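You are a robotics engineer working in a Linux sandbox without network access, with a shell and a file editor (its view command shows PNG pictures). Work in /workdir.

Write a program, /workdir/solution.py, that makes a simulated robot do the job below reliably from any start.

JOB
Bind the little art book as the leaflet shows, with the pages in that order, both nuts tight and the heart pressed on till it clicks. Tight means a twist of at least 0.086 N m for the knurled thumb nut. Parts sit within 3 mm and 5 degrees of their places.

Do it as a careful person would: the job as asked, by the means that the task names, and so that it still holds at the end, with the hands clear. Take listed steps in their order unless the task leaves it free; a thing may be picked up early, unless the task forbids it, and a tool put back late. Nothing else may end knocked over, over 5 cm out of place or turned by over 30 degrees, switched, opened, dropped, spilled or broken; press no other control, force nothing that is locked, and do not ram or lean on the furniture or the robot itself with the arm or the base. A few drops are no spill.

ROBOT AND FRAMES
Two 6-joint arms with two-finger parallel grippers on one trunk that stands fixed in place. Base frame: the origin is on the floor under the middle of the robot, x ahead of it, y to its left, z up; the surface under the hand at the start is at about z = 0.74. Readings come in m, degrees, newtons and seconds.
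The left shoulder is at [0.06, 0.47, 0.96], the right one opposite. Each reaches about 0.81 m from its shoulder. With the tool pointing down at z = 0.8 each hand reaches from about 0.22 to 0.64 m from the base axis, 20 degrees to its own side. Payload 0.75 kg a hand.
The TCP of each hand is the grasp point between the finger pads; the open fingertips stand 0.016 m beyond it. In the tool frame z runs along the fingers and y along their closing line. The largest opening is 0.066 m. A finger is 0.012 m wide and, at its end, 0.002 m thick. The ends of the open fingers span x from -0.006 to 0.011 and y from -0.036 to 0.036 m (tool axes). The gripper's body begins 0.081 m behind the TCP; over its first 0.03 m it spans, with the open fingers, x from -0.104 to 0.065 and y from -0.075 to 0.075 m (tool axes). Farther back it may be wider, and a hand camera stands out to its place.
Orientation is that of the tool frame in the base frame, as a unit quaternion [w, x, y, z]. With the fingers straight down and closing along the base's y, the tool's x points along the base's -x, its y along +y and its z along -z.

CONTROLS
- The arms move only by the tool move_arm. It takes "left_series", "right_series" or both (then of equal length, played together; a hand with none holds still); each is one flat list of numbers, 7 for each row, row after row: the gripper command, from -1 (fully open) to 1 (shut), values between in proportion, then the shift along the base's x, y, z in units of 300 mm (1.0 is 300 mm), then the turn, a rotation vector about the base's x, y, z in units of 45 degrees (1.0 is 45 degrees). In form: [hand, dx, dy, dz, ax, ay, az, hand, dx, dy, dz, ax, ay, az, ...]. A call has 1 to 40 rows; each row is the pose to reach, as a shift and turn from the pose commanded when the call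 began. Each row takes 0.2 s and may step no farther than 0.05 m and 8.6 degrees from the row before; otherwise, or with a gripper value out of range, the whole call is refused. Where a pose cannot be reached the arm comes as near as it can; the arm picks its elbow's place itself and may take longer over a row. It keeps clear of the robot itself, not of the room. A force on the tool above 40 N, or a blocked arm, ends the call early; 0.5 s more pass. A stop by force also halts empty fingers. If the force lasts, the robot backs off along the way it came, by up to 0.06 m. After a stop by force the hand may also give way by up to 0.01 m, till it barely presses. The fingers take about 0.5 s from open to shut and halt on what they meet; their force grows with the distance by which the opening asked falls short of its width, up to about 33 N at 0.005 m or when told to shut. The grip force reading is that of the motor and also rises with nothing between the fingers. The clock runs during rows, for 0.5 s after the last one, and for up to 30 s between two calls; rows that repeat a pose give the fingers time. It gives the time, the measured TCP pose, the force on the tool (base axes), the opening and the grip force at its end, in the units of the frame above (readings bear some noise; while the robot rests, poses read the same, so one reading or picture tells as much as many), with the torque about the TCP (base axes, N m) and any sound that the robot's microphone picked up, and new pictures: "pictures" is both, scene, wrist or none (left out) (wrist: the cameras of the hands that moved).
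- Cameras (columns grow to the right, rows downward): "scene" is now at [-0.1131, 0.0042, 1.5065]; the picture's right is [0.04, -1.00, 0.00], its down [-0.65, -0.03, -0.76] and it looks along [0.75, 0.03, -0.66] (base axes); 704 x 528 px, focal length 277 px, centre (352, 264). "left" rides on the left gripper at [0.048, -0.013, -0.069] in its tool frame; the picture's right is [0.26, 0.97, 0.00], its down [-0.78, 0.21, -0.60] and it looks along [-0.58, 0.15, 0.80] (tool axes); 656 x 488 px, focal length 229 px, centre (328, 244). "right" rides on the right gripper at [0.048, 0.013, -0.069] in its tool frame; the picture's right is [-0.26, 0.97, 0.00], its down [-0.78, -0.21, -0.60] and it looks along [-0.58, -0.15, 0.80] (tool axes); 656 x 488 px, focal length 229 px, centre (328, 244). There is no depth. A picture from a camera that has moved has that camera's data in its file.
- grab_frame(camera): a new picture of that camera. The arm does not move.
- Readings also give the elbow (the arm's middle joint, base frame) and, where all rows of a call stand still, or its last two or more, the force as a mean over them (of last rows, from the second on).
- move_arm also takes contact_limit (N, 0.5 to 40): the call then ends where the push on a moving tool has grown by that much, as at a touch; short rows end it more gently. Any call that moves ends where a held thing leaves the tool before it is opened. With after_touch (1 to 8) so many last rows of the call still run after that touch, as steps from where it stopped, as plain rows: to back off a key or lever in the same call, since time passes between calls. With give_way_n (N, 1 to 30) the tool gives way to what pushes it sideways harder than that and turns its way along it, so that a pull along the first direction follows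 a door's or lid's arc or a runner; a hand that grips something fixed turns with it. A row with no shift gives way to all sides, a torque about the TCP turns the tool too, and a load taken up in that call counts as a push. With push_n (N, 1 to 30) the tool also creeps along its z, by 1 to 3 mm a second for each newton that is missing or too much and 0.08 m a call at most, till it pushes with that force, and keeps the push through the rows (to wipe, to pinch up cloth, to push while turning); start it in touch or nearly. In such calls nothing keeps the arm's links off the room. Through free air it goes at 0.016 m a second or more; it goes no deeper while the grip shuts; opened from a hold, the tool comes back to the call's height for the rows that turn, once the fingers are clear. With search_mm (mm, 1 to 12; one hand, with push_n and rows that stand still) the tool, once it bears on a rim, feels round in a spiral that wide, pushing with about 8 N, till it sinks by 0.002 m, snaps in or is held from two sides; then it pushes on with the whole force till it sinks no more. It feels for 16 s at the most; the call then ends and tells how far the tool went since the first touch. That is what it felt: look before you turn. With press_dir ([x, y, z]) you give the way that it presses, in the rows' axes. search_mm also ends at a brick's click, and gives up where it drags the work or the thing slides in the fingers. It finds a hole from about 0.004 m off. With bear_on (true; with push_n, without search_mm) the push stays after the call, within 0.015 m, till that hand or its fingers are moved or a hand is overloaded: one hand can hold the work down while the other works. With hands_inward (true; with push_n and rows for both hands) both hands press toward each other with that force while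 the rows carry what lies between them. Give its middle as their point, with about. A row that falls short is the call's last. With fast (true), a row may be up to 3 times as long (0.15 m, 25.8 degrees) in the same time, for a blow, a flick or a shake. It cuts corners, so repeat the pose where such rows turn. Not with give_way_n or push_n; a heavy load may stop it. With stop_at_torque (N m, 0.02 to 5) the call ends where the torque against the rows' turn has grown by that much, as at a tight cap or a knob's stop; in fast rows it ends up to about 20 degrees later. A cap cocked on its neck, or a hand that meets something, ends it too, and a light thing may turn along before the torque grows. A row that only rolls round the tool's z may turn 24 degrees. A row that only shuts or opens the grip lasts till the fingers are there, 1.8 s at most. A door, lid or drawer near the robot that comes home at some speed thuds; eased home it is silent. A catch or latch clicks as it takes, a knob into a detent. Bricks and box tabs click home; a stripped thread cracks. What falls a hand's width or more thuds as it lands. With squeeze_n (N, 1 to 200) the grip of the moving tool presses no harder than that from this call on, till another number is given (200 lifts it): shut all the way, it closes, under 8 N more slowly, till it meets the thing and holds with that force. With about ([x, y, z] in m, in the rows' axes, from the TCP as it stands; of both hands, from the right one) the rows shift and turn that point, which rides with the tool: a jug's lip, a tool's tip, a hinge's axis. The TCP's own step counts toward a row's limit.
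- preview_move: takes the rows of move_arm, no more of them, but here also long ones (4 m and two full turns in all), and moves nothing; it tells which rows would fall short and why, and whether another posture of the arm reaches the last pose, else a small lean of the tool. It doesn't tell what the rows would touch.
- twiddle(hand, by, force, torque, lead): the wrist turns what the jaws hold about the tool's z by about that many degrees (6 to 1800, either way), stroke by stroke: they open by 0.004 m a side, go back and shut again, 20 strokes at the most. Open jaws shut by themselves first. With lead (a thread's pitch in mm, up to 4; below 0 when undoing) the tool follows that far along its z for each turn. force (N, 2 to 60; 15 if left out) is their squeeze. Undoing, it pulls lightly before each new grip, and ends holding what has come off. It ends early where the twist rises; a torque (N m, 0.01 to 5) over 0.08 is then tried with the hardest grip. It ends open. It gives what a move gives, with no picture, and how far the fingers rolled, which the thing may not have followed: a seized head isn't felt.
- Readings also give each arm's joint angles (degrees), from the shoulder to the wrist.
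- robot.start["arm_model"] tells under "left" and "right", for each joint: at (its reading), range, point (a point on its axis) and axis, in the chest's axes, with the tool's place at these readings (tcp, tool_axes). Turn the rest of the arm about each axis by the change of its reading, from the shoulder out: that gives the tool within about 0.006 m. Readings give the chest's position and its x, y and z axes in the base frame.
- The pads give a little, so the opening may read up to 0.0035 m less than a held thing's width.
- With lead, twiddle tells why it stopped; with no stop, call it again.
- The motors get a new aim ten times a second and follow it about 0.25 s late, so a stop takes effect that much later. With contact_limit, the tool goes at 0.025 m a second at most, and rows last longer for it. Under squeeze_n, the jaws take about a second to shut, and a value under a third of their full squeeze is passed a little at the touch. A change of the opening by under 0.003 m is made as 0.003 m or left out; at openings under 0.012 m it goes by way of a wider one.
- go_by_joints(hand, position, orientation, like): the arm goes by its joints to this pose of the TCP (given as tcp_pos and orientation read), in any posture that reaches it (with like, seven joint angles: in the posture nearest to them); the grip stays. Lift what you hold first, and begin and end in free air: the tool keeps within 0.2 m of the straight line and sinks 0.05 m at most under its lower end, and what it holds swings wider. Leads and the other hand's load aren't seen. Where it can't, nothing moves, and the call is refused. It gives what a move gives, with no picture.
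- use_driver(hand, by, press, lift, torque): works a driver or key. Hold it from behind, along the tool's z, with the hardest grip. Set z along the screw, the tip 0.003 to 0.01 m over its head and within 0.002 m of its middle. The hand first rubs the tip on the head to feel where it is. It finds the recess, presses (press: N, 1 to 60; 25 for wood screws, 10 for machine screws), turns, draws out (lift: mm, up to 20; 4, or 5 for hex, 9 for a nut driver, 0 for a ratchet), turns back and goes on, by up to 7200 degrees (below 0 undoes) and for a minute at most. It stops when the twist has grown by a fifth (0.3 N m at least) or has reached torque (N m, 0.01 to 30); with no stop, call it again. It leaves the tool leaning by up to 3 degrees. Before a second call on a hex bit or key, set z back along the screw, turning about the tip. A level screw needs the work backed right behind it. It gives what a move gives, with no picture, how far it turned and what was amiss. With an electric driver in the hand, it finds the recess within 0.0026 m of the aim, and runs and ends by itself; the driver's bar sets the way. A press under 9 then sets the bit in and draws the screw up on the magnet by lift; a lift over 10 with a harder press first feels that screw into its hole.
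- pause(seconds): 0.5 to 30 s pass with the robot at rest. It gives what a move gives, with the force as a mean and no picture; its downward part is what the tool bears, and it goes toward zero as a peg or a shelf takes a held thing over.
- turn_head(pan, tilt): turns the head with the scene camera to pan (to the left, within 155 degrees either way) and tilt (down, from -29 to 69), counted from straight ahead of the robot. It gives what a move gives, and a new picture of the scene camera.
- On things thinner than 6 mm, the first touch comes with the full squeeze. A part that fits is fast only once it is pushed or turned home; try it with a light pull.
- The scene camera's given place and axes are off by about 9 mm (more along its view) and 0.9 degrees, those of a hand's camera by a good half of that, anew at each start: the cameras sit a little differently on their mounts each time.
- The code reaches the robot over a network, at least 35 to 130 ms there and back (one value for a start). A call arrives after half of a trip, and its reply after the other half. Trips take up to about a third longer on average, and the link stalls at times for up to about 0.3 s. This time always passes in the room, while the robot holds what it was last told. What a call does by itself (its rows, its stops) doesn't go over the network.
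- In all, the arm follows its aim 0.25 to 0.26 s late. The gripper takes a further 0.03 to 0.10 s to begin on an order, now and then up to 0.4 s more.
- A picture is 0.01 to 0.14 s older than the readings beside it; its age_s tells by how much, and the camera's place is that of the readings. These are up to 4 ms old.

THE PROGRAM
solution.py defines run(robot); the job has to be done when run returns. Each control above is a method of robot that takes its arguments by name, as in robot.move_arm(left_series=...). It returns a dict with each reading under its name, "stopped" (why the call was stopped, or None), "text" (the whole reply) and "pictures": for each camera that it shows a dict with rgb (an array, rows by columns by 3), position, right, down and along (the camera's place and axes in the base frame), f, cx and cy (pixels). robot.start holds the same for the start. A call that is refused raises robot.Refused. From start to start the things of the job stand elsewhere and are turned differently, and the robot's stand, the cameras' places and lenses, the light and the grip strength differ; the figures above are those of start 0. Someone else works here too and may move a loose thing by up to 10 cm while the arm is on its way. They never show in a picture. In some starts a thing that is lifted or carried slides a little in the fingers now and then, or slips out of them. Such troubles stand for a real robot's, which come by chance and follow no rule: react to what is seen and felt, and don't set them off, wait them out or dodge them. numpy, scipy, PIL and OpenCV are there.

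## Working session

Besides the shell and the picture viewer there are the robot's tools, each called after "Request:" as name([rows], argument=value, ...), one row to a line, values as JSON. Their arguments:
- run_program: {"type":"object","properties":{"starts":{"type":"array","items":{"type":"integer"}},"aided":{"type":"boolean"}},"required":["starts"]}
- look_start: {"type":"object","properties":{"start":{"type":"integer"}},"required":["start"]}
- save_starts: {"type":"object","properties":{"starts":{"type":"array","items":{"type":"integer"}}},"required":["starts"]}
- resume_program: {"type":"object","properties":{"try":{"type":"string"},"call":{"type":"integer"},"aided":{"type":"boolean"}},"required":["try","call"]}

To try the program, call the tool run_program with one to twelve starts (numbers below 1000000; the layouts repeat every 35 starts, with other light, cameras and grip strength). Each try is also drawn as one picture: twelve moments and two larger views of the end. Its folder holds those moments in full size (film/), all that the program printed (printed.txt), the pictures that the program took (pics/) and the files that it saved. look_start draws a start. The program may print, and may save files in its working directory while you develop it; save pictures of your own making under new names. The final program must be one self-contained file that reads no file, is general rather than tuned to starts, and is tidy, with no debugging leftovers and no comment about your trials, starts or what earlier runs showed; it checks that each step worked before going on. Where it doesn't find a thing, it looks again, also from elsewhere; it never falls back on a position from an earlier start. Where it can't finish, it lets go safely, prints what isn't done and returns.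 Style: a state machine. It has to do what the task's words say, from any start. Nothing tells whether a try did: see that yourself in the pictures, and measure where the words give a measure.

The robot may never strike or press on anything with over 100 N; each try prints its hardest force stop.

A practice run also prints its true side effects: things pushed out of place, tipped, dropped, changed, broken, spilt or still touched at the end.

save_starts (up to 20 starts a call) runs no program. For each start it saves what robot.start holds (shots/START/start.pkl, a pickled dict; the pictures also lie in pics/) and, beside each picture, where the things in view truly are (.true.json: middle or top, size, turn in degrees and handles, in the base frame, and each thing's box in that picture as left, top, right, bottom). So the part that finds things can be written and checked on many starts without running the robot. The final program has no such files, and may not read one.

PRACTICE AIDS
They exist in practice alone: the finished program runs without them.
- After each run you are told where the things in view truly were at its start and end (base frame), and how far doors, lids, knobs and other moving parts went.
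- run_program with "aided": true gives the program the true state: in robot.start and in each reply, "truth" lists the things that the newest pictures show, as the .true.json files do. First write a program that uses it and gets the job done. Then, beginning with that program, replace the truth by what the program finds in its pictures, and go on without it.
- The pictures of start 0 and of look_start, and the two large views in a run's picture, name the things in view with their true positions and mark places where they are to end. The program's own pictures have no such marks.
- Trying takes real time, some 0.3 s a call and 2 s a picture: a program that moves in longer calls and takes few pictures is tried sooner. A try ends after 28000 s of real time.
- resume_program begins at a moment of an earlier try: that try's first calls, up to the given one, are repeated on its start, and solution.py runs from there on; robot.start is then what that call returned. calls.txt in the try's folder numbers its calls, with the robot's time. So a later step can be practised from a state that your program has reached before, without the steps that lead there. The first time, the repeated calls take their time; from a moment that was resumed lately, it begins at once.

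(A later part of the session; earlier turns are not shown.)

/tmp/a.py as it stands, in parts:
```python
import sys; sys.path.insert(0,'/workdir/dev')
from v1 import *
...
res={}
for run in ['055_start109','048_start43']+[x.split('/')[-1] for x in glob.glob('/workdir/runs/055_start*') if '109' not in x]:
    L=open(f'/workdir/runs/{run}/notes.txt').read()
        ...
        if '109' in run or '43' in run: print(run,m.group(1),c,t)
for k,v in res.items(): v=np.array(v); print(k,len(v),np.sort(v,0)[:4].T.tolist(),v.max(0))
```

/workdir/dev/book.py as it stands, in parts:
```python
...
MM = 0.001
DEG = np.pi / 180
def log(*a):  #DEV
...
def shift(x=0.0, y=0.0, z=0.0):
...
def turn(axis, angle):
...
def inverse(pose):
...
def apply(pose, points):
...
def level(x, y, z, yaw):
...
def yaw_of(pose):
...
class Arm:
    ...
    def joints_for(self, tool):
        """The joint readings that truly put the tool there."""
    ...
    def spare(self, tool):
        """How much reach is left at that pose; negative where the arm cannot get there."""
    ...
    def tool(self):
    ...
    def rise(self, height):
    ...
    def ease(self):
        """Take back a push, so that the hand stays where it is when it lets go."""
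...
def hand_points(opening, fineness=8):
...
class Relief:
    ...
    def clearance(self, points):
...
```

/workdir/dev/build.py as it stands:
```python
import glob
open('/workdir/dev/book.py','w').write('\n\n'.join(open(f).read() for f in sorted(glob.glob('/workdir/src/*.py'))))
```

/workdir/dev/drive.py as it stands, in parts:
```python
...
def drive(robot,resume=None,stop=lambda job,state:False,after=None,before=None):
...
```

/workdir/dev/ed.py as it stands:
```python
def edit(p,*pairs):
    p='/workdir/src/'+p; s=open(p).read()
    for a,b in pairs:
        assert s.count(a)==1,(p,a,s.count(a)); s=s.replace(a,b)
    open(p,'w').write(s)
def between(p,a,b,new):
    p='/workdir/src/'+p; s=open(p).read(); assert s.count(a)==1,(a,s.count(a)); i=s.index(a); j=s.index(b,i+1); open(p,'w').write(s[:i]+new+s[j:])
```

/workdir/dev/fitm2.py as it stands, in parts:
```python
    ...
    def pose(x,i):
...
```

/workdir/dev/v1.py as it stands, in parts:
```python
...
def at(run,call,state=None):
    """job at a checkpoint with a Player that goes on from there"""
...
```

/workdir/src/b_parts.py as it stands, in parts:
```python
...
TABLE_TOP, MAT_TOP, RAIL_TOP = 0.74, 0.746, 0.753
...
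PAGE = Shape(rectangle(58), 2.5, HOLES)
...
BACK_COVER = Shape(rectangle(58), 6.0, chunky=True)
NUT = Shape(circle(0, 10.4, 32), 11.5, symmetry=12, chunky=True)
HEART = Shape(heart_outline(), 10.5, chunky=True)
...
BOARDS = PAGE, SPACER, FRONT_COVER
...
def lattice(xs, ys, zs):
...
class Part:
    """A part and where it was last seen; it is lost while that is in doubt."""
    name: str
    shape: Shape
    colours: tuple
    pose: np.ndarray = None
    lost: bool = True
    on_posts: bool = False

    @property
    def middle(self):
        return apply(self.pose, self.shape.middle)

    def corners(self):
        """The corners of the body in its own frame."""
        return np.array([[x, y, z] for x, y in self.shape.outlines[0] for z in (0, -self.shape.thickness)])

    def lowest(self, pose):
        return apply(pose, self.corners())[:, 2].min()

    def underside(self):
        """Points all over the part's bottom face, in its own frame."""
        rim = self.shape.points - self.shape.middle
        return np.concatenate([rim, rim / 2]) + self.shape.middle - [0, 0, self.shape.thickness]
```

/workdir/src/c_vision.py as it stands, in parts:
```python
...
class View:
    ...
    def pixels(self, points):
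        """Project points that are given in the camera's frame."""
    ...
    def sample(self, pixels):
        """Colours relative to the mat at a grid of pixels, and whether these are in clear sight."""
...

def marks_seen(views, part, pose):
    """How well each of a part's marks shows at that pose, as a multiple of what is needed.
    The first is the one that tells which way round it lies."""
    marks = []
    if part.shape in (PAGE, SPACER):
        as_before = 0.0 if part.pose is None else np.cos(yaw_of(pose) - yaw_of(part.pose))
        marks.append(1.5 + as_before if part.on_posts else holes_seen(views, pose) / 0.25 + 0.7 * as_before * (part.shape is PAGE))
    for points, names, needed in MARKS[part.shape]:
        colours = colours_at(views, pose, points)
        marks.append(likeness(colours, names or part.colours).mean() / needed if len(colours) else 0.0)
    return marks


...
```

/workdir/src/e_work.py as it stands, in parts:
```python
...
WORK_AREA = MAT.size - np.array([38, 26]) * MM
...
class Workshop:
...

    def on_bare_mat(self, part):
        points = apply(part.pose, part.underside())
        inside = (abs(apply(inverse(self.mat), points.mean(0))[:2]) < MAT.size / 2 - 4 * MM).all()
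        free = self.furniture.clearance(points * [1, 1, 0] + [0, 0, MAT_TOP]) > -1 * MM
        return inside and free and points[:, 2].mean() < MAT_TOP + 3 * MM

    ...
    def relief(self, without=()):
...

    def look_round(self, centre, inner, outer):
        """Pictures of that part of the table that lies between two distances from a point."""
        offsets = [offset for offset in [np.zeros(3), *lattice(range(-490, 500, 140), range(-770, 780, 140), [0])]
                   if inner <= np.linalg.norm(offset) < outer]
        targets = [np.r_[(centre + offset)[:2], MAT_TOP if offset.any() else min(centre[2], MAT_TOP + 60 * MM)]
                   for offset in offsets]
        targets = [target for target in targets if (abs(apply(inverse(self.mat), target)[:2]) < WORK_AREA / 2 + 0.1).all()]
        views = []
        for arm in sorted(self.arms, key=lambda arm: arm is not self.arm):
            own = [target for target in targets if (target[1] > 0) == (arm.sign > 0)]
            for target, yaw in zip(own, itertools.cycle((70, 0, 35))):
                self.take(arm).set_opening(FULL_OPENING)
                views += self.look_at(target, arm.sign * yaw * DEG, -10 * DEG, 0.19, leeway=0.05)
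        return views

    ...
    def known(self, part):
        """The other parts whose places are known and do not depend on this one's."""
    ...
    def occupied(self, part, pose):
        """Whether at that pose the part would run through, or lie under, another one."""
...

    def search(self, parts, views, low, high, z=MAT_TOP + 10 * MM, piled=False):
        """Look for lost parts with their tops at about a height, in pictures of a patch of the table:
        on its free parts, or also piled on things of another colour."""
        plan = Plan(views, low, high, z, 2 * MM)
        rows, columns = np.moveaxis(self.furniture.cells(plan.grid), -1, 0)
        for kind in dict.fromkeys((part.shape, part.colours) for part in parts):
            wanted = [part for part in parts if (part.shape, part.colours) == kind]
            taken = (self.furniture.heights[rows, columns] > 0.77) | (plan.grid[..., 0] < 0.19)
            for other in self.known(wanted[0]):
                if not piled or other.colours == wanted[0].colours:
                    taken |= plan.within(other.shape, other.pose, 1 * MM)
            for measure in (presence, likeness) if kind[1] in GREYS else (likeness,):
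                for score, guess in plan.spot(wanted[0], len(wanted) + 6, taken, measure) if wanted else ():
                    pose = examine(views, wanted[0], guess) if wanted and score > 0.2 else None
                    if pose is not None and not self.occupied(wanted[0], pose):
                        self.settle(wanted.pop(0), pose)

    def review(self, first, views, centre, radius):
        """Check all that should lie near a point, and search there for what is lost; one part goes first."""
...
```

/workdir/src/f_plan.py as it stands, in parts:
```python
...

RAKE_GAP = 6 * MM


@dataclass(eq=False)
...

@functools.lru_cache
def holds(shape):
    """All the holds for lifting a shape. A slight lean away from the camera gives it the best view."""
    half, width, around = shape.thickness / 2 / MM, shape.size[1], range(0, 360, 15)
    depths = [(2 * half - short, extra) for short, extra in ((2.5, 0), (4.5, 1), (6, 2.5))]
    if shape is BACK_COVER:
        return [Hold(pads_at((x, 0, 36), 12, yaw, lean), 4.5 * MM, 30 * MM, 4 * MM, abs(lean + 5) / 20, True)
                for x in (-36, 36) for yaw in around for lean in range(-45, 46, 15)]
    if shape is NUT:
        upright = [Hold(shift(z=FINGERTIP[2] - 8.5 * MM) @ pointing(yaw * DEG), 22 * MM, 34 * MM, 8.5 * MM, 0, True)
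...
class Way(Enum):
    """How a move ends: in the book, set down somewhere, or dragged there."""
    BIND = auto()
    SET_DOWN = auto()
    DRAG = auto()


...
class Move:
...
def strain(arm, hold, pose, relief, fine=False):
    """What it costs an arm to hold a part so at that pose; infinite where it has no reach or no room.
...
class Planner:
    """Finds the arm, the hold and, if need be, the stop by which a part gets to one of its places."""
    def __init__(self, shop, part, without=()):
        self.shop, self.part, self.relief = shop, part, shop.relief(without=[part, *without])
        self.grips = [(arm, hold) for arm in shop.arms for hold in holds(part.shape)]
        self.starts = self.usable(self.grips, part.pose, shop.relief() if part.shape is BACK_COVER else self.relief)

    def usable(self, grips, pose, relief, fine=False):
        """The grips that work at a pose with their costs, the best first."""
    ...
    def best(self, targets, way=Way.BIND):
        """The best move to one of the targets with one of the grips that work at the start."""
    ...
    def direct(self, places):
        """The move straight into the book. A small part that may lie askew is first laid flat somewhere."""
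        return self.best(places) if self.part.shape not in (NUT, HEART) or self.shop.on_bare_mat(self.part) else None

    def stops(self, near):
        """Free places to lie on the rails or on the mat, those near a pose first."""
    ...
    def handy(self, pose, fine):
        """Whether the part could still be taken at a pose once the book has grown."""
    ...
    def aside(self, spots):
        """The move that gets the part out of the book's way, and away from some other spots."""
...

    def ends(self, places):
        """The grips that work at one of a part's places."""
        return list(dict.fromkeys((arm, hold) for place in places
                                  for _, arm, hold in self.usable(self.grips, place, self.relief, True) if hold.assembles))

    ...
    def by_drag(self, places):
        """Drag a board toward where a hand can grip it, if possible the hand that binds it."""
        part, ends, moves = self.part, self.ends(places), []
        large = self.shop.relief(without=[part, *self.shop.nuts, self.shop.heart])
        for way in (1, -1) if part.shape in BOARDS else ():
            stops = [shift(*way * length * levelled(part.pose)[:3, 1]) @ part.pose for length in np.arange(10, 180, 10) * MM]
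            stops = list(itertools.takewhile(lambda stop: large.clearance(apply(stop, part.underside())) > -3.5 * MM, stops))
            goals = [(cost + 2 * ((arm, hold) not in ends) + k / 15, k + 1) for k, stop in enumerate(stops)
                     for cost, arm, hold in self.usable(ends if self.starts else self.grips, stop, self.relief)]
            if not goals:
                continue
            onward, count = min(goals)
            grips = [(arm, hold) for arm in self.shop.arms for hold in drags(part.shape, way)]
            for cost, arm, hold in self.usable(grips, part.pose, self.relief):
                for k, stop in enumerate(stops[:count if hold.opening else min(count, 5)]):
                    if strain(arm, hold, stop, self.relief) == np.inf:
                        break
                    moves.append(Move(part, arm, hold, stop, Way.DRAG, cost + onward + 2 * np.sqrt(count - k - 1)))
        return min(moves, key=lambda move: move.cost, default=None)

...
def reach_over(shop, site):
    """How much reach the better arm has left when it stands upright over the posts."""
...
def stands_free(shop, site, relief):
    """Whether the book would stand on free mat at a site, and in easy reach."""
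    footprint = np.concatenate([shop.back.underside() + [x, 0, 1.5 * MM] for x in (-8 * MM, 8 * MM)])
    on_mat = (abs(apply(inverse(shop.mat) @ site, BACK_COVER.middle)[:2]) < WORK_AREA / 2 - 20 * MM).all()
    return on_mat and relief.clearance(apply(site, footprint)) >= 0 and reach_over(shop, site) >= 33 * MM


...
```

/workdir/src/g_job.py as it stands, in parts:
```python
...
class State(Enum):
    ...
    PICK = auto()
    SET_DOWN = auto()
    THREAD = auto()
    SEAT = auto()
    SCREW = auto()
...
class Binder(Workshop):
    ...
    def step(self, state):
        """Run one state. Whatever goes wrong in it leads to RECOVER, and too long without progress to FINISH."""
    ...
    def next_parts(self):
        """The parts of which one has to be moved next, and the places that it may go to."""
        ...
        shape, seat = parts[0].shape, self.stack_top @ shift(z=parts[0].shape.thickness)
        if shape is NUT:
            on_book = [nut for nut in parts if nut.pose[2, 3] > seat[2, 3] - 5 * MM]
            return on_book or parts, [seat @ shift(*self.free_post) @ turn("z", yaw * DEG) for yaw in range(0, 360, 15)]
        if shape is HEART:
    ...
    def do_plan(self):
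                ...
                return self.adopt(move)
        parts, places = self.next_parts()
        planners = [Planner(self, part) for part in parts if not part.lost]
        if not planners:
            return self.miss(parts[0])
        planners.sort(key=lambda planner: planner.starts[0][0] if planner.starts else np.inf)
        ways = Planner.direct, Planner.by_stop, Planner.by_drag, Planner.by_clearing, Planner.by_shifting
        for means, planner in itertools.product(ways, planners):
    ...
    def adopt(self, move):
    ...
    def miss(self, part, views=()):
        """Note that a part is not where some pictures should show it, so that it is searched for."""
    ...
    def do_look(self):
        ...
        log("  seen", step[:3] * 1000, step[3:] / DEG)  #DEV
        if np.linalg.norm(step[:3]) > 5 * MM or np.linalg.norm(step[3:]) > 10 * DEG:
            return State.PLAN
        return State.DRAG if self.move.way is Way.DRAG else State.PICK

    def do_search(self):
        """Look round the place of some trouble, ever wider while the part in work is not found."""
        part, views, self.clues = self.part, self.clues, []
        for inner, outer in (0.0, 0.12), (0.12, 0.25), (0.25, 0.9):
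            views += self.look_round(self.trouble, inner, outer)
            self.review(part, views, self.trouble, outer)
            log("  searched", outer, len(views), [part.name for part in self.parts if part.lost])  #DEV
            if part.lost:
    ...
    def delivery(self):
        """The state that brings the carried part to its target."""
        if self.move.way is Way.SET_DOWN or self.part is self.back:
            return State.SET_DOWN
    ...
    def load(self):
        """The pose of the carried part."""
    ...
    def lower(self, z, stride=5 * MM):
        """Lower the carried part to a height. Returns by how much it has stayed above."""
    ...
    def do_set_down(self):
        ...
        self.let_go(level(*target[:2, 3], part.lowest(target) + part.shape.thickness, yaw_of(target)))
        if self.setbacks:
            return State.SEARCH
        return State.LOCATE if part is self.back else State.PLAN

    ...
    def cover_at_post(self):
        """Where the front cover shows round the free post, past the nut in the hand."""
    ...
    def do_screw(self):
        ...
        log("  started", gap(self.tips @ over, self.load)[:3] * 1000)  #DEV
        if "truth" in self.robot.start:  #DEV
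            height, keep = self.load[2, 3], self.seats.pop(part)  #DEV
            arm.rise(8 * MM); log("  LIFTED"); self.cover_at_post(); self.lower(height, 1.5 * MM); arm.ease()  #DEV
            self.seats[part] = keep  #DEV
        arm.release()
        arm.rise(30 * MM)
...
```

```bash
cd /workdir; for s in 70 87 89 106 107 108 112 116 123; do echo $s; grep "probe\|  cover\|LIFTED" runs/055_start$s/notes.txt | cut -c1-90 | awk '{printf "%s |", $0} /cover/&&p{print ""; p=0} /LIFTED/{p=1}' | sed 's/  */ /g; s/\] [-0-9.]* \[[^]]*\]/]/g; s/\] \[[^]]*\]/]/g'; done
```

```text
70
 probe 1 5 [1.92 4.38 0.01] | cover 46 0.94 [ 0.8 -0.33 -1.09] | probe 1 0 [1.82 1.12 2.08] | LIFTED | cover 39 0.91 [ 1.02 -2.27 1.8 ] |
 probe 1 5 [ 1.39 4.87 -1.28] | cover 24 0.89 [0.23 0.02 0.94] | probe 1 0 [1.09 0.3 2.1 ] | LIFTED | cover 26 0.81 [ 3.54 -2.02 6.79] |
87
 probe 1 5 [0.9 4.79 0.01] | cover 45 0.85 [-0.08 -0.12 -1.41] | probe 1 0 [ 1. -0.73 2.19] | LIFTED | cover 41 0.93 [ 2.51 -0.53 6.44] |
 probe 1 5 [ 1.46 3.86 -1.34] | cover 21 0.95 [0.92 0.69 1.16] | probe 1 0 [ 1.03 -0.83 2.18] | LIFTED | cover 31 0.78 [0.75 2.47 4.5 ] |
89
 probe 1 5 [ 1.65 4.32 -0.12] | cover 48 0.89 [ 0.24 0.13 -1.7 ] | probe 1 0 [ 1.24 -0.46 2.04] | LIFTED | cover 33 0.92 [0.31 1.84 5.63] |
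 probe 1 5 [ 2.28 3.86 -1.2 ] | cover 18 0.95 [ 1.13 -0.71 0.46] | probe 1 0 [ 1.44 -0.67 1.99] | LIFTED | cover 28 0.76 [0.08 0.69 3.23] |
106
 probe 1 5 [ 0.63 5.39 -0.44] | cover 30 1.0 [-0.42 -0.07 -1.22] | probe 1 0 [1.73 1.37 0.18] | cover 32 1.0 [-0.48 -0.08 -1.11] | probe 3.2 0 [3.28 0.18 0.01] | cover 32 1.0 [ 0.05 -0.03 -1.03] | probe -1.2 0 [-0.78 0.86 -0.03] | cover 30 1.0 [-0.18 -0.04 -0.81] | probe 0 2 [0.89 3.24 0.1 ] | cover 30 1.0 [ 0.1 -0.03 -1.21] | probe 2 -2 [ 2.09 -2.02 -0.11] | cover 32 0.97 [ 0.5 0.01 -0.86] | probe 2 2 [2.07 1.06 2.32] | LIFTED | cover 41 0.79 [-0.34 -3.32 3.47] |
 probe 1 5 [ 1.55 4.93 -0.85] | cover 29 0.85 [-0.11 -0.49 -0.71] | probe 1 0 [1.16 0.3 1.99] | LIFTED | cover 16 0.94 [0.43 0.04 3.2 ] |
107
 probe 1 5 [1.21 5.28 0.25] | cover 41 0.98 [ 0.45 0.63 -0.59] | probe 1 0 [-0.27 0.62 2.19] | LIFTED | cover 46 0.87 [ 1.91 -2.25 3.56] |
 probe 1 5 [ 1.84 4.74 -0.39] | cover 31 0.94 [-0.64 -0.56 0.08] | probe 1 0 [0.92 0.51 1.87] | LIFTED | cover 13 1.0 [ 0.9 -2.28 2.86] |
108
 probe 1 5 [ 1.47 5.02 -0.48] | cover 33 1.0 [ 0.13 0.01 -0.75] | probe 1 0 [ 1.31 -0.28 2.31] | LIFTED | cover 50 0.96 [ 2.68 -2.61 2.97] |
 probe 1 5 [ 1.78 4.42 -0.86] | cover 38 0.73 [ 0.63 1.75 -0.74] | probe 1 0 [ 1.15 -0.16 1.9 ] | LIFTED | cover 38 0.93 [-0.79 0.34 3.24] |
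112
 probe 1 5 [2.2 5.01 0.26] | cover 44 0.98 [ 0.55 0.61 -1.96] | probe 1 0 [1.61 0.08 2.38] | LIFTED | cover 44 0.85 [ 1.07 -2.66 3.77] |
 probe 1 5 [ 1.49 4.5 -0.52] | cover 33 0.97 [-0.55 -0.32 -1.3 ] | probe 1 0 [ 1.57 -0.35 2. ] | LIFTED | cover 23 0.82 [ 1.35 -0.68 4.6 ] |
116
 probe 1 5 [ 1.61 4.77 -0.19] | cover 46 0.98 [-0.51 -0.01 -1.48] | probe 1 0 [ 1.79 -0.46 1.98] | LIFTED | cover 43 0.81 [ 0.21 -2.4 2.78] |
 probe 1 5 [ 1.76 5.01 -0.48] | cover 42 0.88 [ 1.2 1.66 -0.24] | probe 1 0 [ 0.75 -0.6 2.04] | LIFTED | cover 28 1.0 [-0.96 0.65 3.17] |
123
 probe 1 5 [2.04 4.95 1.45] | cover 50 0.96 [-0.47 -0.46 -2.08] | probe 1 0 [ 1.57 0.15 -0.09] | cover 48 0.92 [-0.16 -1.11 -2.03] | probe 3.2 0 [ 4.92 -0.31 0.57] | cover 48 0.94 [ 0.37 -1.19 -2.27] | probe -1.2 0 [-1.09 -0.35 2.12] | LIFTED | cover 35 0.88 [0.75 0.21 5.79] |
 probe 1 5 [ 2.19 4.47 -0.42] | cover 20 0.77 [-0.11 0.09 -1.34] | probe 1 0 [ 2.23 -0.41 2.22] | LIFTED | cover 33 0.79 [ 3.42 -0.3 5.58] |
```

```bash
cd /workdir; python3 - <<'E'
import sys; sys.path.insert(0,'/workdir/dev')
from ed import *
edit('b_parts.py',('''    on_posts: bool = False

''','''    on_posts: bool = False
    face_down: bool = False

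'''),
('''    def underside(self):''','''    def lies_on(self, other):
        local = apply(inverse(other.pose) @ self.pose, self.underside()) - other.shape.middle
        over = (abs(local[:, :2]) < other.shape.size / 2 - 2 * MM).all(1)
        return over.any() and local[over, 2].mean() > -(self.shape.thickness + other.shape.thickness) / 2

    def underside(self):'''))
edit('c_vision.py',('''def marks_seen(''','''def grain(views, pose, ys):
    """How much the colour changes from spot to spot on some lines along a page."""
    lines, changes = lattice(np.arange(-48, 49, 1.5), ys, [0]).reshape(-1, len(ys), 3), []
    for view in views:
        colours, clear = view.sample(view.pixels(apply(inverse(view.camera) @ pose, lines)))
        shades = np.log(np.maximum(colours, 0) + 0.15)
        changes += list(np.linalg.norm(shades[2:] - shades[:-2], axis=-1)[clear[2:] & clear[:-2]])
    return np.mean(changes)


def shows_blank_side(views, pose):
    """Whether a page is as plain where its writing should be as it is along its spine."""
    log("   grain", grain(views, pose, np.arange(-43, -20, 1.5)) * 100, grain(views, pose, np.arange(-14, -5, 1.5)) * 100)  #DEV
    return grain(views, pose, np.arange(-43, -20, 1.5)) < grain(views, pose, np.arange(-14, -5, 1.5)) + 0.05


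def marks_seen('''))
edit('e_work.py',('''    # Room
''','''    def piled(self, part):
        """Whether a loose part lies on a board."""
        return part not in self.seats and any(part.lies_on(other) for other in self.known(part)
                                              if other.shape not in (NUT, HEART))

    # Room
'''))
edit('f_plan.py',('''RAKE_GAP = 6 * MM
''','''RAKE_GAP = 6 * MM
TOPPLE = 110 * DEG  # how far a page is turned before it is left to fall on its other face
'''),
('''@functools.lru_cache
def drags(''','''@functools.lru_cache
def end_holds(shape):
    """Holds near the ends of a board, for taking it off a pile or standing it up."""
    return [replace(hold, tool=shift(x * MM) @ hold.tool, assembles=False)
            for hold in holds(shape) for x in (-42, 42) if shape in BOARDS]


@functools.lru_cache
def drags('''),
('''in the book, set down somewhere, or dragged there."""''','''in the book, set down somewhere, toppled over, or dragged."""'''),
('''    SET_DOWN = auto()
''','''    SET_DOWN = auto()
    TURN_OVER = auto()
'''),
('''        self.grips = [(arm, hold) for arm in shop.arms for hold in holds(part.shape)]
        self.starts = self.usable(self.grips, part.pose, shop.relief() if part.shape is BACK_COVER else self.relief)
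''','''        self.piled = shop.piled(part)
        options = holds(part.shape) + end_holds(part.shape) * (self.piled or part.face_down)
        self.grips = [(arm, hold) for arm in shop.arms for hold in options]
        self.starts = self.usable(self.grips, shift(z=2 * MM * self.piled) @ part.pose,
                                  shop.relief() if part.shape is BACK_COVER else self.relief)
'''),
('''    def ends(self, places):''','''    def turn_over(self):
        """The move that stands a page on one end, so that it topples onto a free place."""
        half, moves = PAGE.size[0] / 2, []
        for stop in itertools.islice(self.stops(self.part.pose), 400) if self.starts else ():
            foot = level(*stop[:2, 3], MAT_TOP, yaw_of(stop))
            ends = [foot @ shift(-way * half) @ turn("y", way * TOPPLE) @ shift(-way * half) for way in (1, -1)]
            if self.handy(stop, True) and (move := self.best(ends, Way.TURN_OVER)):
                move.cost += 6 * (move.target @ move.hold.tool)[2, 2]
                moves.append(move)
                if len(moves) == 12:
                    break
        return min(moves, key=lambda move: move.cost, default=None)

    def tidy_up(self, places):
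        """The move that puts right a part that lies face down or on another one; it may have places to go to."""
        move = self.turn_over() if self.part.face_down else places and self.direct(places)
        return move or self.aside([])

    def ends(self, places):'''),
('''            stops = list(itertools.takewhile(lambda stop: large.clearance(apply(stop, part.underside())) > -3.5 * MM, stops))
''','''            stops = list(itertools.takewhile(lambda stop: large.clearance(apply(stop, part.underside())) > -3.5 * MM, stops))
            if self.piled and stops and not self.shop.well_on_mat(apply(stops[-1], part.shape.middle)):
                continue
'''),
('''    on_mat = (abs(apply(inverse(shop.mat) @ site, BACK_COVER.middle)[:2]) < WORK_AREA / 2 - 20 * MM).all()
    return on_mat and relief.clearance(apply(site, footprint)) >= 0 and reach_over(shop, site) >= 33 * MM
''','''    return (shop.well_on_mat(apply(site, BACK_COVER.middle)) and relief.clearance(apply(site, footprint)) >= 0
            and reach_over(shop, site) >= 33 * MM)
'''))
edit('e_work.py',('''    def on_bare_mat(self, part):''','''    def well_on_mat(self, point):
        return (abs(apply(inverse(self.mat), point)[:2]) < WORK_AREA / 2 - 20 * MM).all()

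    def on_bare_mat(self, part):'''))
edit('g_job.py',('''        parts, places = self.next_parts()
        planners =''','''        parts, places = self.next_parts()
        for part in sorted(self.loose, key=lambda part: -part.pose[2, 3]):
            if not part.lost and (part.face_down or self.piled(part)):
                if move := Planner(self, part).tidy_up(places * (part in parts)):
                    return self.adopt(move)
        planners ='''),
('''        if shape is NUT:
            on_book = [nut for nut in parts if nut.pose[2, 3] > seat[2, 3] - 5 * MM]
            return on_book or parts, [seat''','''        if shape is NUT:
            return parts, [seat'''),
('''        planners = [Planner(self, part) for part in parts if not part.lost]
''','''        planners = [Planner(self, part) for part in parts if not (part.lost or part.face_down)]
'''),
('''        if not planners:
            return self.miss(parts[0])
        planners.sort''','''        if all(part.lost for part in parts):
            return self.miss(parts[0])
        planners.sort'''),
('''        if np.linalg.norm(step[:3]) > 5 * MM or np.linalg.norm(step[3:]) > 10 * DEG:
            return State.PLAN
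        return State.DRAG''','''        was_face_down, part.face_down = part.face_down, part.shape is PAGE and shows_blank_side(views, pose)
        if np.linalg.norm(step[:3]) > 5 * MM or np.linalg.norm(step[3:]) > 10 * DEG or part.face_down != was_face_down:
            return State.PLAN
        return State.DRAG'''),
('''        """Look round the place of some trouble, ever wider while the part in work is not found."""
        part, views, self.clues = self.part, self.clues, []
        for inner, outer in (0.0, 0.12), (0.12, 0.25), (0.25, 0.9):
            views += self.look_round(self.trouble, inner, outer)
            self.review(part, views, self.trouble, outer)
''','''        """Look round the place of some trouble, ever wider while the part in work is not found, and then
        all over again. The pictures that missed it serve only at first, since it may have been moving."""
        part, views = self.part, []
        for attempt, (inner, outer) in itertools.product(range(2), ((0.0, 0.12), (0.12, 0.25), (0.25, 0.9))):
            views = views * bool(inner) + self.look_round(self.trouble, inner, outer, attempt)
            self.review(part, views + self.clues, self.trouble, outer)
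            self.clues = []
'''),
('''        if self.move.way is Way.SET_DOWN or self.part is self.back:''','''        if self.move.way is not Way.BIND or self.part is self.back:'''),
('''        if self.setbacks:
            return State.SEARCH
''','''        if self.move.way is Way.TURN_OVER:
            part.face_down = False
            return self.miss(part)
        if self.setbacks:
            return State.SEARCH
'''),
('''        if "truth" in self.robot.start:  #DEV
            height, keep = self.load[2, 3], self.seats.pop(part)  #DEV
            arm.rise(8 * MM); log("  LIFTED"); self.cover_at_post(); self.lower(height, 1.5 * MM); arm.ease()  #DEV
            self.seats[part] = keep  #DEV
''',''))
edit('e_work.py',('''    def look_round(self, centre, inner, outer):
        """Pictures of that part of the table that lies between two distances from a point."""''','''    def look_round(self, centre, inner, outer, attempt):
        """Pictures of that part of the table that lies between two distances from a point; a second
        attempt takes them from nearer by and from other sides."""'''),
('''itertools.cycle((70, 0, 35))):''','''itertools.cycle((-40, 50, 100) if attempt else (70, 0, 35))):'''),
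('''-10 * DEG, 0.19, leeway=0.05)''','''-10 * DEG, 0.16 if attempt else 0.19, leeway=0.05)'''))
E
python3 dev/build.py; cat dev/drive.py; cd dev; sed -i 's/^def tex.*/def tex(views,pose):\n    return np.round([grain(views, pose, np.arange(-43, -20, 1.5)), grain(views, pose, np.arange(-14, -5, 1.5)),grain(views, pose, np.arange(-43, -20, 1.5))- grain(views, pose, np.arange(-14, -5, 1.5))],3).astype(float),0/' /tmp/a.py; sed -i 's/np.sort(v,0)\[:4\].T.tolist()/np.sort(v,0)[:3].T.round(3).tolist()/; s/055_start\*/05[45]_start*/' /tmp/a.py; python3 /tmp/a.py
```

```text
"""dev only: runs the state machine with checkpoints, so that resume_program can go on from one."""
import sys; sys.path.insert(0,'/workdir/dev')
import book, pickle, traceback, os, io, time
from book import *
from harness import Recorder, Player
SH={k:getattr(book,k) for k in('PAGE','SPACER','FRONT_COVER','BACK_COVER','NUT','HEART')}
class Pk(pickle.Pickler):
    def persistent_id(s,o):
        if isinstance(o,(Recorder,Player)): return 'robot'
        if isinstance(o,Shape): return [k for k,v in SH.items() if v is o][0]
        if isinstance(o,Relief): return ('relief',__import__('zlib').compress(o.heights.tobytes(),1))
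        if isinstance(o,State): return ('state',o.name)
def loads(b,robot):
    class U(pickle.Unpickler):
        def persistent_load(s,k):
            if k=='robot': return robot
            if k[0]=='state': return State[k[1]]
            if k[0]=='relief':
                r=Relief(); r.heights=np.frombuffer(__import__('zlib').decompress(k[1]),np.float32).reshape(r.heights.shape).copy(); return r
            return SH[k]
    return U(io.BytesIO(b)).load()
def dumps(o):
    f=io.BytesIO(); Pk(f).dump(o); return f.getvalue()
def checkpoint(run,call,robot=None,state=None):
    return loads([b for n,s,b in pickle.load(open(f'/workdir/runs/{run}/ck.pkl','rb')) if n==call and state in(None,s)][-1],robot)
def drive(robot,resume=None,stop=lambda job,state:False,after=None,before=None):
    robot=Recorder(robot); base=0; cks=[]; t0=time.time()
    if resume:
        base=resume[1]; job,state=checkpoint(*resume[:2],robot,*resume[2:])
        for k,v in Binder(robot).__dict__.items(): job.__dict__.setdefault(k,v)
    else: job,state=Binder(robot),State.SURVEY
    try:
        if before: state=before(job,state) or state
        while state is not State.DONE and not stop(job,state):
            state=job.step(state)
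            n=base+len(robot.log)-1; cks.append((n,state.name,dumps((job,state)))); log('@',n,state.name,int(time.time()-t0))
        if after: after(job)
    except Exception:
        log(traceback.format_exc()); print(traceback.format_exc()[-300:])
    finally:
        open('base','w').write(str(base)); robot.save(); pickle.dump(cks,open('ck.pkl','wb'))
055_start109 blue 147 (array([0.27, 0.05, 0.21]), 0)
055_start109 blue 188 (array([0.05, 0.04, 0.  ]), 0)
048_start43 blue 153 (array([0.34, 0.05, 0.29]), 0)
blue 25 [[0.046, 0.172, 0.2], [0.034, 0.036, 0.036], [0.003, 0.127, 0.143]] [0.37 0.07 0.33]
purple 22 [[0.171, 0.178, 0.182], [0.042, 0.043, 0.044], [0.117, 0.122, 0.13]] [0.26 0.08 0.21]
pink 24 [[0.172, 0.177, 0.185], [0.038, 0.04, 0.041], [0.123, 0.126, 0.144]] [0.37 0.07 0.31]
orange 23 [[0.191, 0.207, 0.222], [0.051, 0.051, 0.052], [0.133, 0.147, 0.167]] [0.42 0.1  0.37]
yellow 22 [[0.196, 0.201, 0.221], [0.048, 0.052, 0.055], [0.137, 0.137, 0.141]] [0.58 0.08 0.51]
green 23 [[0.174, 0.189, 0.196], [0.047, 0.048, 0.049], [0.119, 0.125, 0.138]] [0.33 0.09 0.27]
red 24 [[0.155, 0.177, 0.184], [0.04, 0.044, 0.045], [0.106, 0.112, 0.118]] [0.3  0.1  0.25]
```

```bash
cd /workdir; python3 - <<'E'
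import sys; sys.path.insert(0,'/workdir/dev')
from ed import *
edit('f_plan.py',('''    def tidy_up(self, places):
        """The move that puts right a part that lies face down or on another one; it may have places to go to."""
        move = self.turn_over() if self.part.face_down else places and self.direct(places)
        return move or self.aside([])

''',''),
('''        """The move straight into the book. A small part that may lie askew is first laid flat somewhere."""
''','''        """The move straight into the book. A page that lies face down is first turned over, and a
        small part that may lie askew is first laid flat somewhere."""
        if self.part.face_down:
            return self.turn_over()
'''))
edit('g_job.py',('''            if not part.lost and (part.face_down or self.piled(part)):
                if move := Planner(self, part).tidy_up(places * (part in parts)):
                    return self.adopt(move)
''','''            if not part.lost and (planner := Planner(self, part) if self.piled(part) else None):
                if move := part in parts and planner.direct(places) or planner.aside([]):
                    return self.adopt(move)
'''),
('''        planners = [Planner(self, part) for part in parts if not (part.lost or part.face_down)]
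        if all(part.lost for part in parts):
''','''        planners = [Planner(self, part) for part in parts if not part.lost]
        if not planners:
'''))
edit('g_job.py',('''            if not part.lost and (planner := Planner(self, part) if self.piled(part) else None):
                if move''','''            if not part.lost and self.piled(part):
                planner = Planner(self, part)
                if move'''))
edit('e_work.py',('''    def search(self, parts''','''    def afloat(self, part, pose):
        """Whether at that pose the part would rest on nothing."""
        return self.relief(without=[part]).clearance(apply(pose, part.underside())) > 6 * MM

    def search(self, parts'''),
('''                    if pose is not None and not self.occupied(wanted[0], pose):
''','''                    if not (pose is None or self.occupied(wanted[0], pose) or piled and self.afloat(wanted[0], pose)):
'''))
E
python3 dev/build.py; cd dev; cat > /tmp/a.py <<'E'
import sys,time; sys.path.insert(0,'/workdir/dev')
from v1 import *
job,st,P=at('055_start109',188,'LOOK')
job.part.face_down=True
t=time.time(); print(job.do_plan(), time.time()-t); m=job.move
for T in m.part.pose@m.hold.tool, m.target@m.hold.tool: print(T[:3,3]*1000, T[:3,2], m.arm.joints_for(T)/DEG, m.arm.spare(T), job.relief(without=[m.part]).clearance(apply(T,hand_points(0.066))))
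print(m.hold.tool[:3,3]*1000,m.hold.depth)
for c in 459,600:
    job,st,P=at('055_start118',c if c!=600 else 598,'PLAN') if 0 else at('055_start118',c,None)
    print([ (p.name,p.middle*1000) for p in job.loose if not p.lost and job.piled(p)])
    t=time.time(); print(job.do_plan(), time.time()-t)
job,st,P=at('055_start118',751,'PLAN'); t=time.time(); print(job.do_plan(), time.time()-t, job.move.hold.tool[:3,3]*1000)
E
python3 /tmp/a.py
```

```text
PLAN blue page left TURN_OVER [318.75 342.69 756.59] [494.59 314.26 797.68] -0.89
State.LOOK 2.2240564823150635
[319.16 287.4  769.32] [ 0.11  0.61 -0.79] [ 53.19  34.35 112.08 -34.92  67.37  -9.68] 0.18300651406340604 0.002699013778930337
[466.03 334.14 846.76] [ 0.94  0.   -0.34] [  33.2    25.46  140.37 -147.15   60.58  170.88] 0.18003955364543234 -0.0003649787835264817
[-55.86 -20.     9.98] 0.0045000000000000005
[('spacer', array([ 350.81, -125.26,  759.69]))]
PLAN spacer right SET_DOWN [ 350.81 -125.26  759.69] [ 413.1  -154.02  756.75] 0.01
State.LOOK 0.34615659713745117
[('spacer', array([ 350.81, -125.26,  759.69]))]
PLAN spacer right SET_DOWN [ 350.81 -125.26  759.69] [ 413.1  -154.02  756.75] 0.01
State.LOOK 0.3690214157104492
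PLAN spacer left SET_DOWN [316.26  66.37 784.64] [394.29 195.2  756.77] 0.01
State.LOOK 0.3039395809173584 [-33.88   0.    10.38]
```

```bash
cd /workdir; python3 - <<'E'
import sys; sys.path.insert(0,'/workdir/dev')
from ed import *
between('f_plan.py','    def turn_over(self):','    def ends(self, places):','''    def turn_over(self):
        """The move that stands a page on one end, so that it topples onto a free place. The hand
        should then be well above the table, and neither it nor the forearm turned far."""
        half, moves = PAGE.size[0] / 2, []
        ends = [shift(-way * half) @ turn("y", way * TOPPLE) @ shift(-way * half) for way in (1, -1)]
        options = [(cost, arm, hold, end) for cost, arm, hold in self.starts for end in ends if (end @ hold.tool)[2, 2] < 0]
        stops = (stop for stop in self.stops(self.part.pose) if self.handy(stop, True))
        for stop in itertools.islice(stops, 0, 300, 5) if options else ():
            for cost, arm, hold, end in options:
                target = level(*stop[:2, 3], MAT_TOP, yaw_of(stop)) @ end
                cost += strain(arm, hold, shift(z=-12 * MM) @ target, self.relief, fine=True)
                cost += 6 * (end @ hold.tool)[2, 2] + arm.joints_for(target @ hold.tool)[3] ** 2
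                if cost < np.inf:
                    moves.append(Move(self.part, arm, hold, target, Way.TURN_OVER, cost))
        return min(moves, key=lambda move: move.cost, default=None)

''')
E
python3 dev/build.py; grep -n "def ends" src/f_plan.py; cd dev; python3 /tmp/a.py | head -5; cat ed.py
```

```text
216:    def ends(self, places):
PLAN blue page left TURN_OVER [318.75 342.69 756.59] [478.38 320.38 797.68] -0.0
State.LOOK 3.1121397018432617
[319.16 287.4  769.32] [ 0.11  0.61 -0.79] [ 53.19  34.35 112.08 -34.92  67.37  -9.68] 0.18300651406340604 0.002699013778930337
[458.5  291.82 846.76] [-0.    0.94 -0.34] [ 43.54  57.66  63.9  -51.99 113.95 138.22] 0.05142219426112915 0.0601057276633834
[-55.86 -20.     9.98] 0.0045000000000000005
def edit(p,*pairs):
    p='/workdir/src/'+p; s=open(p).read()
    for a,b in pairs:
        assert s.count(a)==1,(p,a,s.count(a)); s=s.replace(a,b)
    open(p,'w').write(s)
def between(p,a,b,new):
    p='/workdir/src/'+p; s=open(p).read(); assert s.count(a)==1,(a,s.count(a)); i=s.index(a); j=s.index(b,i+1); open(p,'w').write(s[:i]+new+s[j:])
```

```bash
cd /workdir; cat > solution.py <<'E'
import sys; sys.path.insert(0,'/workdir/dev')
from drive import *
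def run(robot): drive(robot,resume=('055_start109',188,'LOOK'),stop=lambda job,state: len(job.seats)>1)
E
```

```text
(no output)
```

Request:
resume_program(try="055_start109", call=188, aided=true)

```text
start 109: the program ran to its end; ended at 769 s after 296 calls; force stops 0; side effects: none; picture: runs/056_start109/film.png
truly, at the start (base frame, m): back cover middle [0.339, 0.349, 0.777], turned -169.0 degrees; painted page middle [0.426, 0.465, 0.756], turned -88.0 degrees; spacer strip middle [0.291, -0.031, 0.755], turned -90.0 degrees; painted page middle [0.325, 0.61, 0.756], turned -92.0 degrees; spacer strip middle [0.337, -0.03, 0.755], turned -90.0 degrees; painted page middle [0.428, 0.115, 0.756], turned -88.0 degrees; spacer strip middle [0.383, -0.03, 0.755], turned -90.0 degrees; painted page middle [0.525, 0.611, 0.756], turned -92.0 degrees; spacer strip middle [0.429, -0.03, 0.755], turned -90.0 degrees; painted page middle [0.328, 0.115, 0.756], turned -88.0 degrees; spacer strip middle [0.475, -0.029, 0.755], turned -90.0 degrees; painted page middle [0.326, 0.465, 0.756], turned -92.0 degrees; spacer strip middle [0.521, -0.029, 0.755], turned -90.0 degrees; painted page middle [0.425, 0.61, 0.756], turned -88.0 degrees; spacer strip middle [0.567, -0.029, 0.755], turned -90.0 degrees; front cover middle [0.528, 0.116, 0.757], turned -90.0 degrees
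truly, at the end (base frame, m): back cover middle [0.34, 0.337, 0.777], turned -89.0 degrees; painted page middle [0.34, 0.338, 0.755], turned -89.0 degrees; spacer strip middle [0.291, -0.031, 0.755], turned -90.0 degrees; painted page middle [0.325, 0.61, 0.756], turned -92.0 degrees; spacer strip middle [0.337, -0.03, 0.755], turned -90.0 degrees; painted page middle [0.428, 0.115, 0.756], turned -88.0 degrees; spacer strip middle [0.383, -0.03, 0.755], turned -90.0 degrees; painted page middle [0.525, 0.611, 0.756], turned -92.0 degrees; spacer strip middle [0.429, -0.03, 0.755], turned -90.0 degrees; painted page middle [0.328, 0.115, 0.756], turned -88.0 degrees; spacer strip middle [0.475, -0.029, 0.755], turned -90.0 degrees; painted page middle [0.326, 0.465, 0.756], turned -92.0 degrees; spacer strip middle [0.521, -0.029, 0.755], turned -90.0 degrees; painted page middle [0.425, 0.61, 0.756], turned -88.0 degrees; spacer strip middle [0.567, -0.029, 0.755], turned -90.0 degrees; front cover middle [0.528, 0.116, 0.757], turned -90.0 degrees
```

```bash
cd /workdir; grep -v "home \|homed" runs/056_start109/notes.txt | cut -c1-170
```

```text
   examine blue page 2 156 0.95 [4.85 1.98] [299.27 341.85 753.09] [-9.38  3.05 92.16]
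  seen [0.17 0.13 0.07] [-0.08  0.93 -0.16]
   grain 4.34 4.21
@ 193 PLAN 5
PLAN blue page left TURN_OVER [318.98 342.77 756.34] [478.38 320.38 797.68] -0.0
@ 193 LOOK 8
   examine blue page 2 158 0.97 [4.54 1.99] [299.34 341.59 752.99] [-9.6   3.14 92.18]
  seen [ 0.07 -0.27 -0.1 ] [-0.09 -0.22  0.03]
   grain 2.76 2.89
@ 198 PICK 11
  sunk 0.01 [ 0.21 -0.56 -0.01]
  gripped 57.2 15.8
  lifted 57.2
@ 209 SET_DOWN 14
  in hand 62 0.82 [-0.34  0.01 -0.9  -0.08 -0.11 -0.51]
  set down 0.11 -60.32
@ 221 SEARCH 27
   examine nut 3 76 0.84 [2.64] [497.85 403.99 756.32] [ 1.65 -0.87 -0.03]
   examine nut 5 136 0.88 [3.39] [594.07 261.78 756.55] [ 1.47  1.66 -0.02]
   examine heart 3 82 0.88 [3.25] [542.36 383.78 756.19] [  -1.71   -0.24 -178.61]
   examine blue page 4 276 0.94 [3.18 1.98] [476.98 277.91 747.95] [ -0.36   0.04 -89.59]
  searched 0.12 5 []
@ 236 LOCATE 38
   examine back cover 2 131 0.92 [3.11 1.82] [369.68 332.46 750.93] [ -0.64   0.06 -89.71]
  located [-0.19 -0.   -1.07] [0.06 0.64 0.13]
@ 241 PLAN 41
PLAN blue page left BIND [456.98 277.76 748.5 ] [369.64 332.46 757.5 ] 3.0
@ 241 LOOK 42
   examine blue page 2 154 0.89 [4.08 1.96] [476.96 278.11 747.03] [ -0.16  -0.3  -89.59]
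  seen [-0.02  0.19  0.  ] [ 0.  0. -0.]
   grain 27.87 5.67
@ 247 PICK 47
  sunk 0.16 [ 0.67 -0.53 -0.16]
  gripped 57.2 13.0
  lifted 57.2
@ 257 THREAD 53
  in hand 72 0.9 [-0.51  0.15  0.59  0.35 -0.13 -0.  ]
  beside 58.82 [-36. -42.  20.] -0.0
  in hand 70 0.88 [-0.47  0.12  0.76  0.07 -0.12 -0.1 ]
  posts [1.   0.88] [-0.44  0.27 -0.16] 0.0
   STOPPED stopped in row 4 (left hand): the held thing left the tool; the commanded pose is now the measured one []
SETBACK THREAD Setback('a move was cut short: stopped in row 4 (left hand): the held thing left the tool; the commanded pose is now the measured one') 
@ 261 RECOVER 55
@ 264 SEARCH 56
   examine back cover 4 120 0.56 [3.34 1.52] [369.58 333.01 751.15] [ -0.26  -0.17 -89.8 ]
   examine blue page 4 283 0.93 [9.54 1.99] [338.73 292.75 758.13] [ 11.36   0.26 -89.86]
  searched 0.12 5 []
@ 279 LOCATE 69
   examine back cover 2 90 0.63 [2.67 1.46] [369.67 332.4  751.17] [ -1.01  -0.02 -89.67]
  located [ 0.1  -0.59 -0.83] [-0.02  1.01  0.13]
@ 284 PLAN 72
PLAN blue page left BIND [319.12 292.72 754.19] [369.62 332.4  757.5 ] 0.0
@ 284 LOOK 73
   examine blue page 2 157 0.91 [5.99 1.98] [338.51 292.73 757.7 ] [ 11.65   0.37 -89.93]
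  seen [-0.21 -0.02 -0.43] [ 0.11 -0.29 -0.07]
   grain 26.79 5.2
@ 289 PICK 77
  sunk 3.68 [-0.5  -1.24 -3.68]
SETBACK PICK Setback('the fingers do not get round the blue page') 
@ 298 RECOVER 79
@ 299 SEARCH 80
   examine blue page 4 257 0.97 [8.69 1.98] [338.8  292.78 758.58] [ 11.52   0.43 -89.89]
   examine back cover 3 125 0.62 [4.58 1.57] [369.45 332.76 751.4 ] [ -0.88  -0.45 -89.68]
  searched 0.12 5 []
@ 314 LOCATE 90
   examine back cover 2 85 0.6 [2.12 1.47] [369.7  332.43 751.97] [  0.37   0.34 -89.65]
  located [ 0.3  -0.31 -0.03] [ 0.35 -0.36  0.02]
@ 319 PLAN 93
PLAN blue page left BIND [319.2  292.77 754.58] [369.72 332.45 757.5 ] 0.0
@ 319 LOOK 94
   examine blue page 2 159 0.93 [5.72 1.98] [338.53 292.75 757.72] [ 11.64   0.33 -89.93]
  seen [-0.27 -0.03 -0.86] [-0.1  -0.11 -0.04]
   grain 26.42 5.2
@ 324 PICK 97
  sunk 3.84 [-0.14  0.05 -3.84]
SETBACK PICK Setback('the fingers do not get round the blue page') 
@ 333 RECOVER 102
@ 334 SEARCH 104
   examine blue page 4 255 0.96 [9.2  1.98] [338.78 292.8  758.17] [ 11.26   0.22 -89.94]
   examine back cover 3 132 0.66 [4.78 1.59] [369.6  332.8  751.11] [ -0.86  -0.35 -89.69]
  searched 0.12 5 []
@ 349 LOCATE 113
   examine back cover 2 82 0.58 [1.87 1.45] [369.41 332.41 752.21] [  1.13   0.2  -89.82]
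  located [-0.14 -0.37  0.21] [ 0.2  -1.13 -0.13]
@ 354 PLAN 116
PLAN blue page left BIND [319.16 292.79 754.26] [369.48 332.42 757.5 ] 0.0
@ 354 LOOK 117
   examine blue page 2 161 0.93 [5.67 1.98] [338.57 292.87 757.67] [ 11.59   0.41 -89.89]
  seen [-0.21  0.08 -0.5 ] [ 0.19 -0.33  0.05]
   grain 27.03 5.09
@ 359 PICK 122
  sunk 3.68 [-1.17 -0.28 -3.68]
SETBACK PICK Setback('the fingers do not get round the blue page') 
@ 367 RECOVER 127
@ 368 SEARCH 128
   examine blue page 3 195 0.92 [8.8  1.98] [338.67 292.52 758.31] [ 11.09   0.58 -89.93]
   examine back cover 3 108 0.54 [3.92 1.54] [369.8  333.28 749.96] [ -1.16   0.17 -89.64]
  searched 0.12 5 []
@ 383 LOCATE 139
   examine back cover 2 88 0.62 [1.91 1.47] [369.59 332.43 751.84] [  0.3    0.13 -89.7 ]
  located [-0.16 -0.86 -0.16] [ 0.13 -0.3  -0.07]
@ 388 PLAN 144
PLAN blue page left BIND [319.05 292.53 754.47] [369.61 332.43 757.5 ] 0.0
@ 388 LOOK 144
   examine blue page 2 156 0.9 [5.77 1.98] [338.57 292.77 757.64] [ 11.54   0.51 -89.9 ]
  seen [-0.1   0.25 -0.67] [-0.06 -0.44  0.03]
   grain 26.7 5.13
@ 393 PICK 148
  sunk 3.58 [ 0.56 -0.02 -3.58]
SETBACK PICK Setback('the fingers do not get round the blue page') 
@ 402 RECOVER 152
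@ 403 SEARCH 153
   examine blue page 4 220 0.83 [8.61 1.98] [338.81 292.83 758.5 ] [ 12.17   0.56 -89.89]
   examine back cover 3 130 0.65 [4.93 1.55] [369.64 332.81 751.38] [ -0.69  -0.19 -89.73]
  searched 0.12 5 []
@ 418 LOCATE 165
   examine back cover 2 89 0.63 [2.26 1.43] [369.49 332.42 751.94] [  0.3    0.38 -89.64]
  located [-0.11 -0.38 -0.06] [ 0.38 -0.3   0.09]
@ 423 PLAN 170
PLAN blue page left BIND [319.26 292.83 754.28] [369.51 332.44 757.5 ] 0.3
@ 423 LOOK 170
   examine blue page 2 157 0.95 [7.26 1.99] [339.05 292.62 757.98] [ 11.02   0.07 -89.91]
  seen [ 0.24 -0.21 -0.52] [-0.5   1.15 -0.01]
   grain 29.23 4.3
@ 428 PICK 172
  sunk 2.92 [ 0.12  1.2  -2.92]
  gripped 57.0 16.1
  lifted 57.0
@ 441 THREAD 179
  in hand 73 0.91 [-1.48  0.15  2.15  0.93  0.72 -0.11]
  beside 69.7 [-36.  36.  20.] 15.0
  in hand 77 0.96 [-1.37  0.14  2.06  1.    0.83  0.06]
  posts [0.94 1.  ] [ 0.02  0.17 -0.27] 0.18
  threaded [-0.41  2.35  2.5 ] 0.35 [1.1 1.6 0.8]
@ 482 SEAT 202
  seated 80 0.87 [-0.39  0.02 -0.01] [ 0.1  -0.23 -0.09]
  posts [0.88 0.82] [-0.22 -0.18 -0.51] 0.1
@ 484 PLAN 203
```

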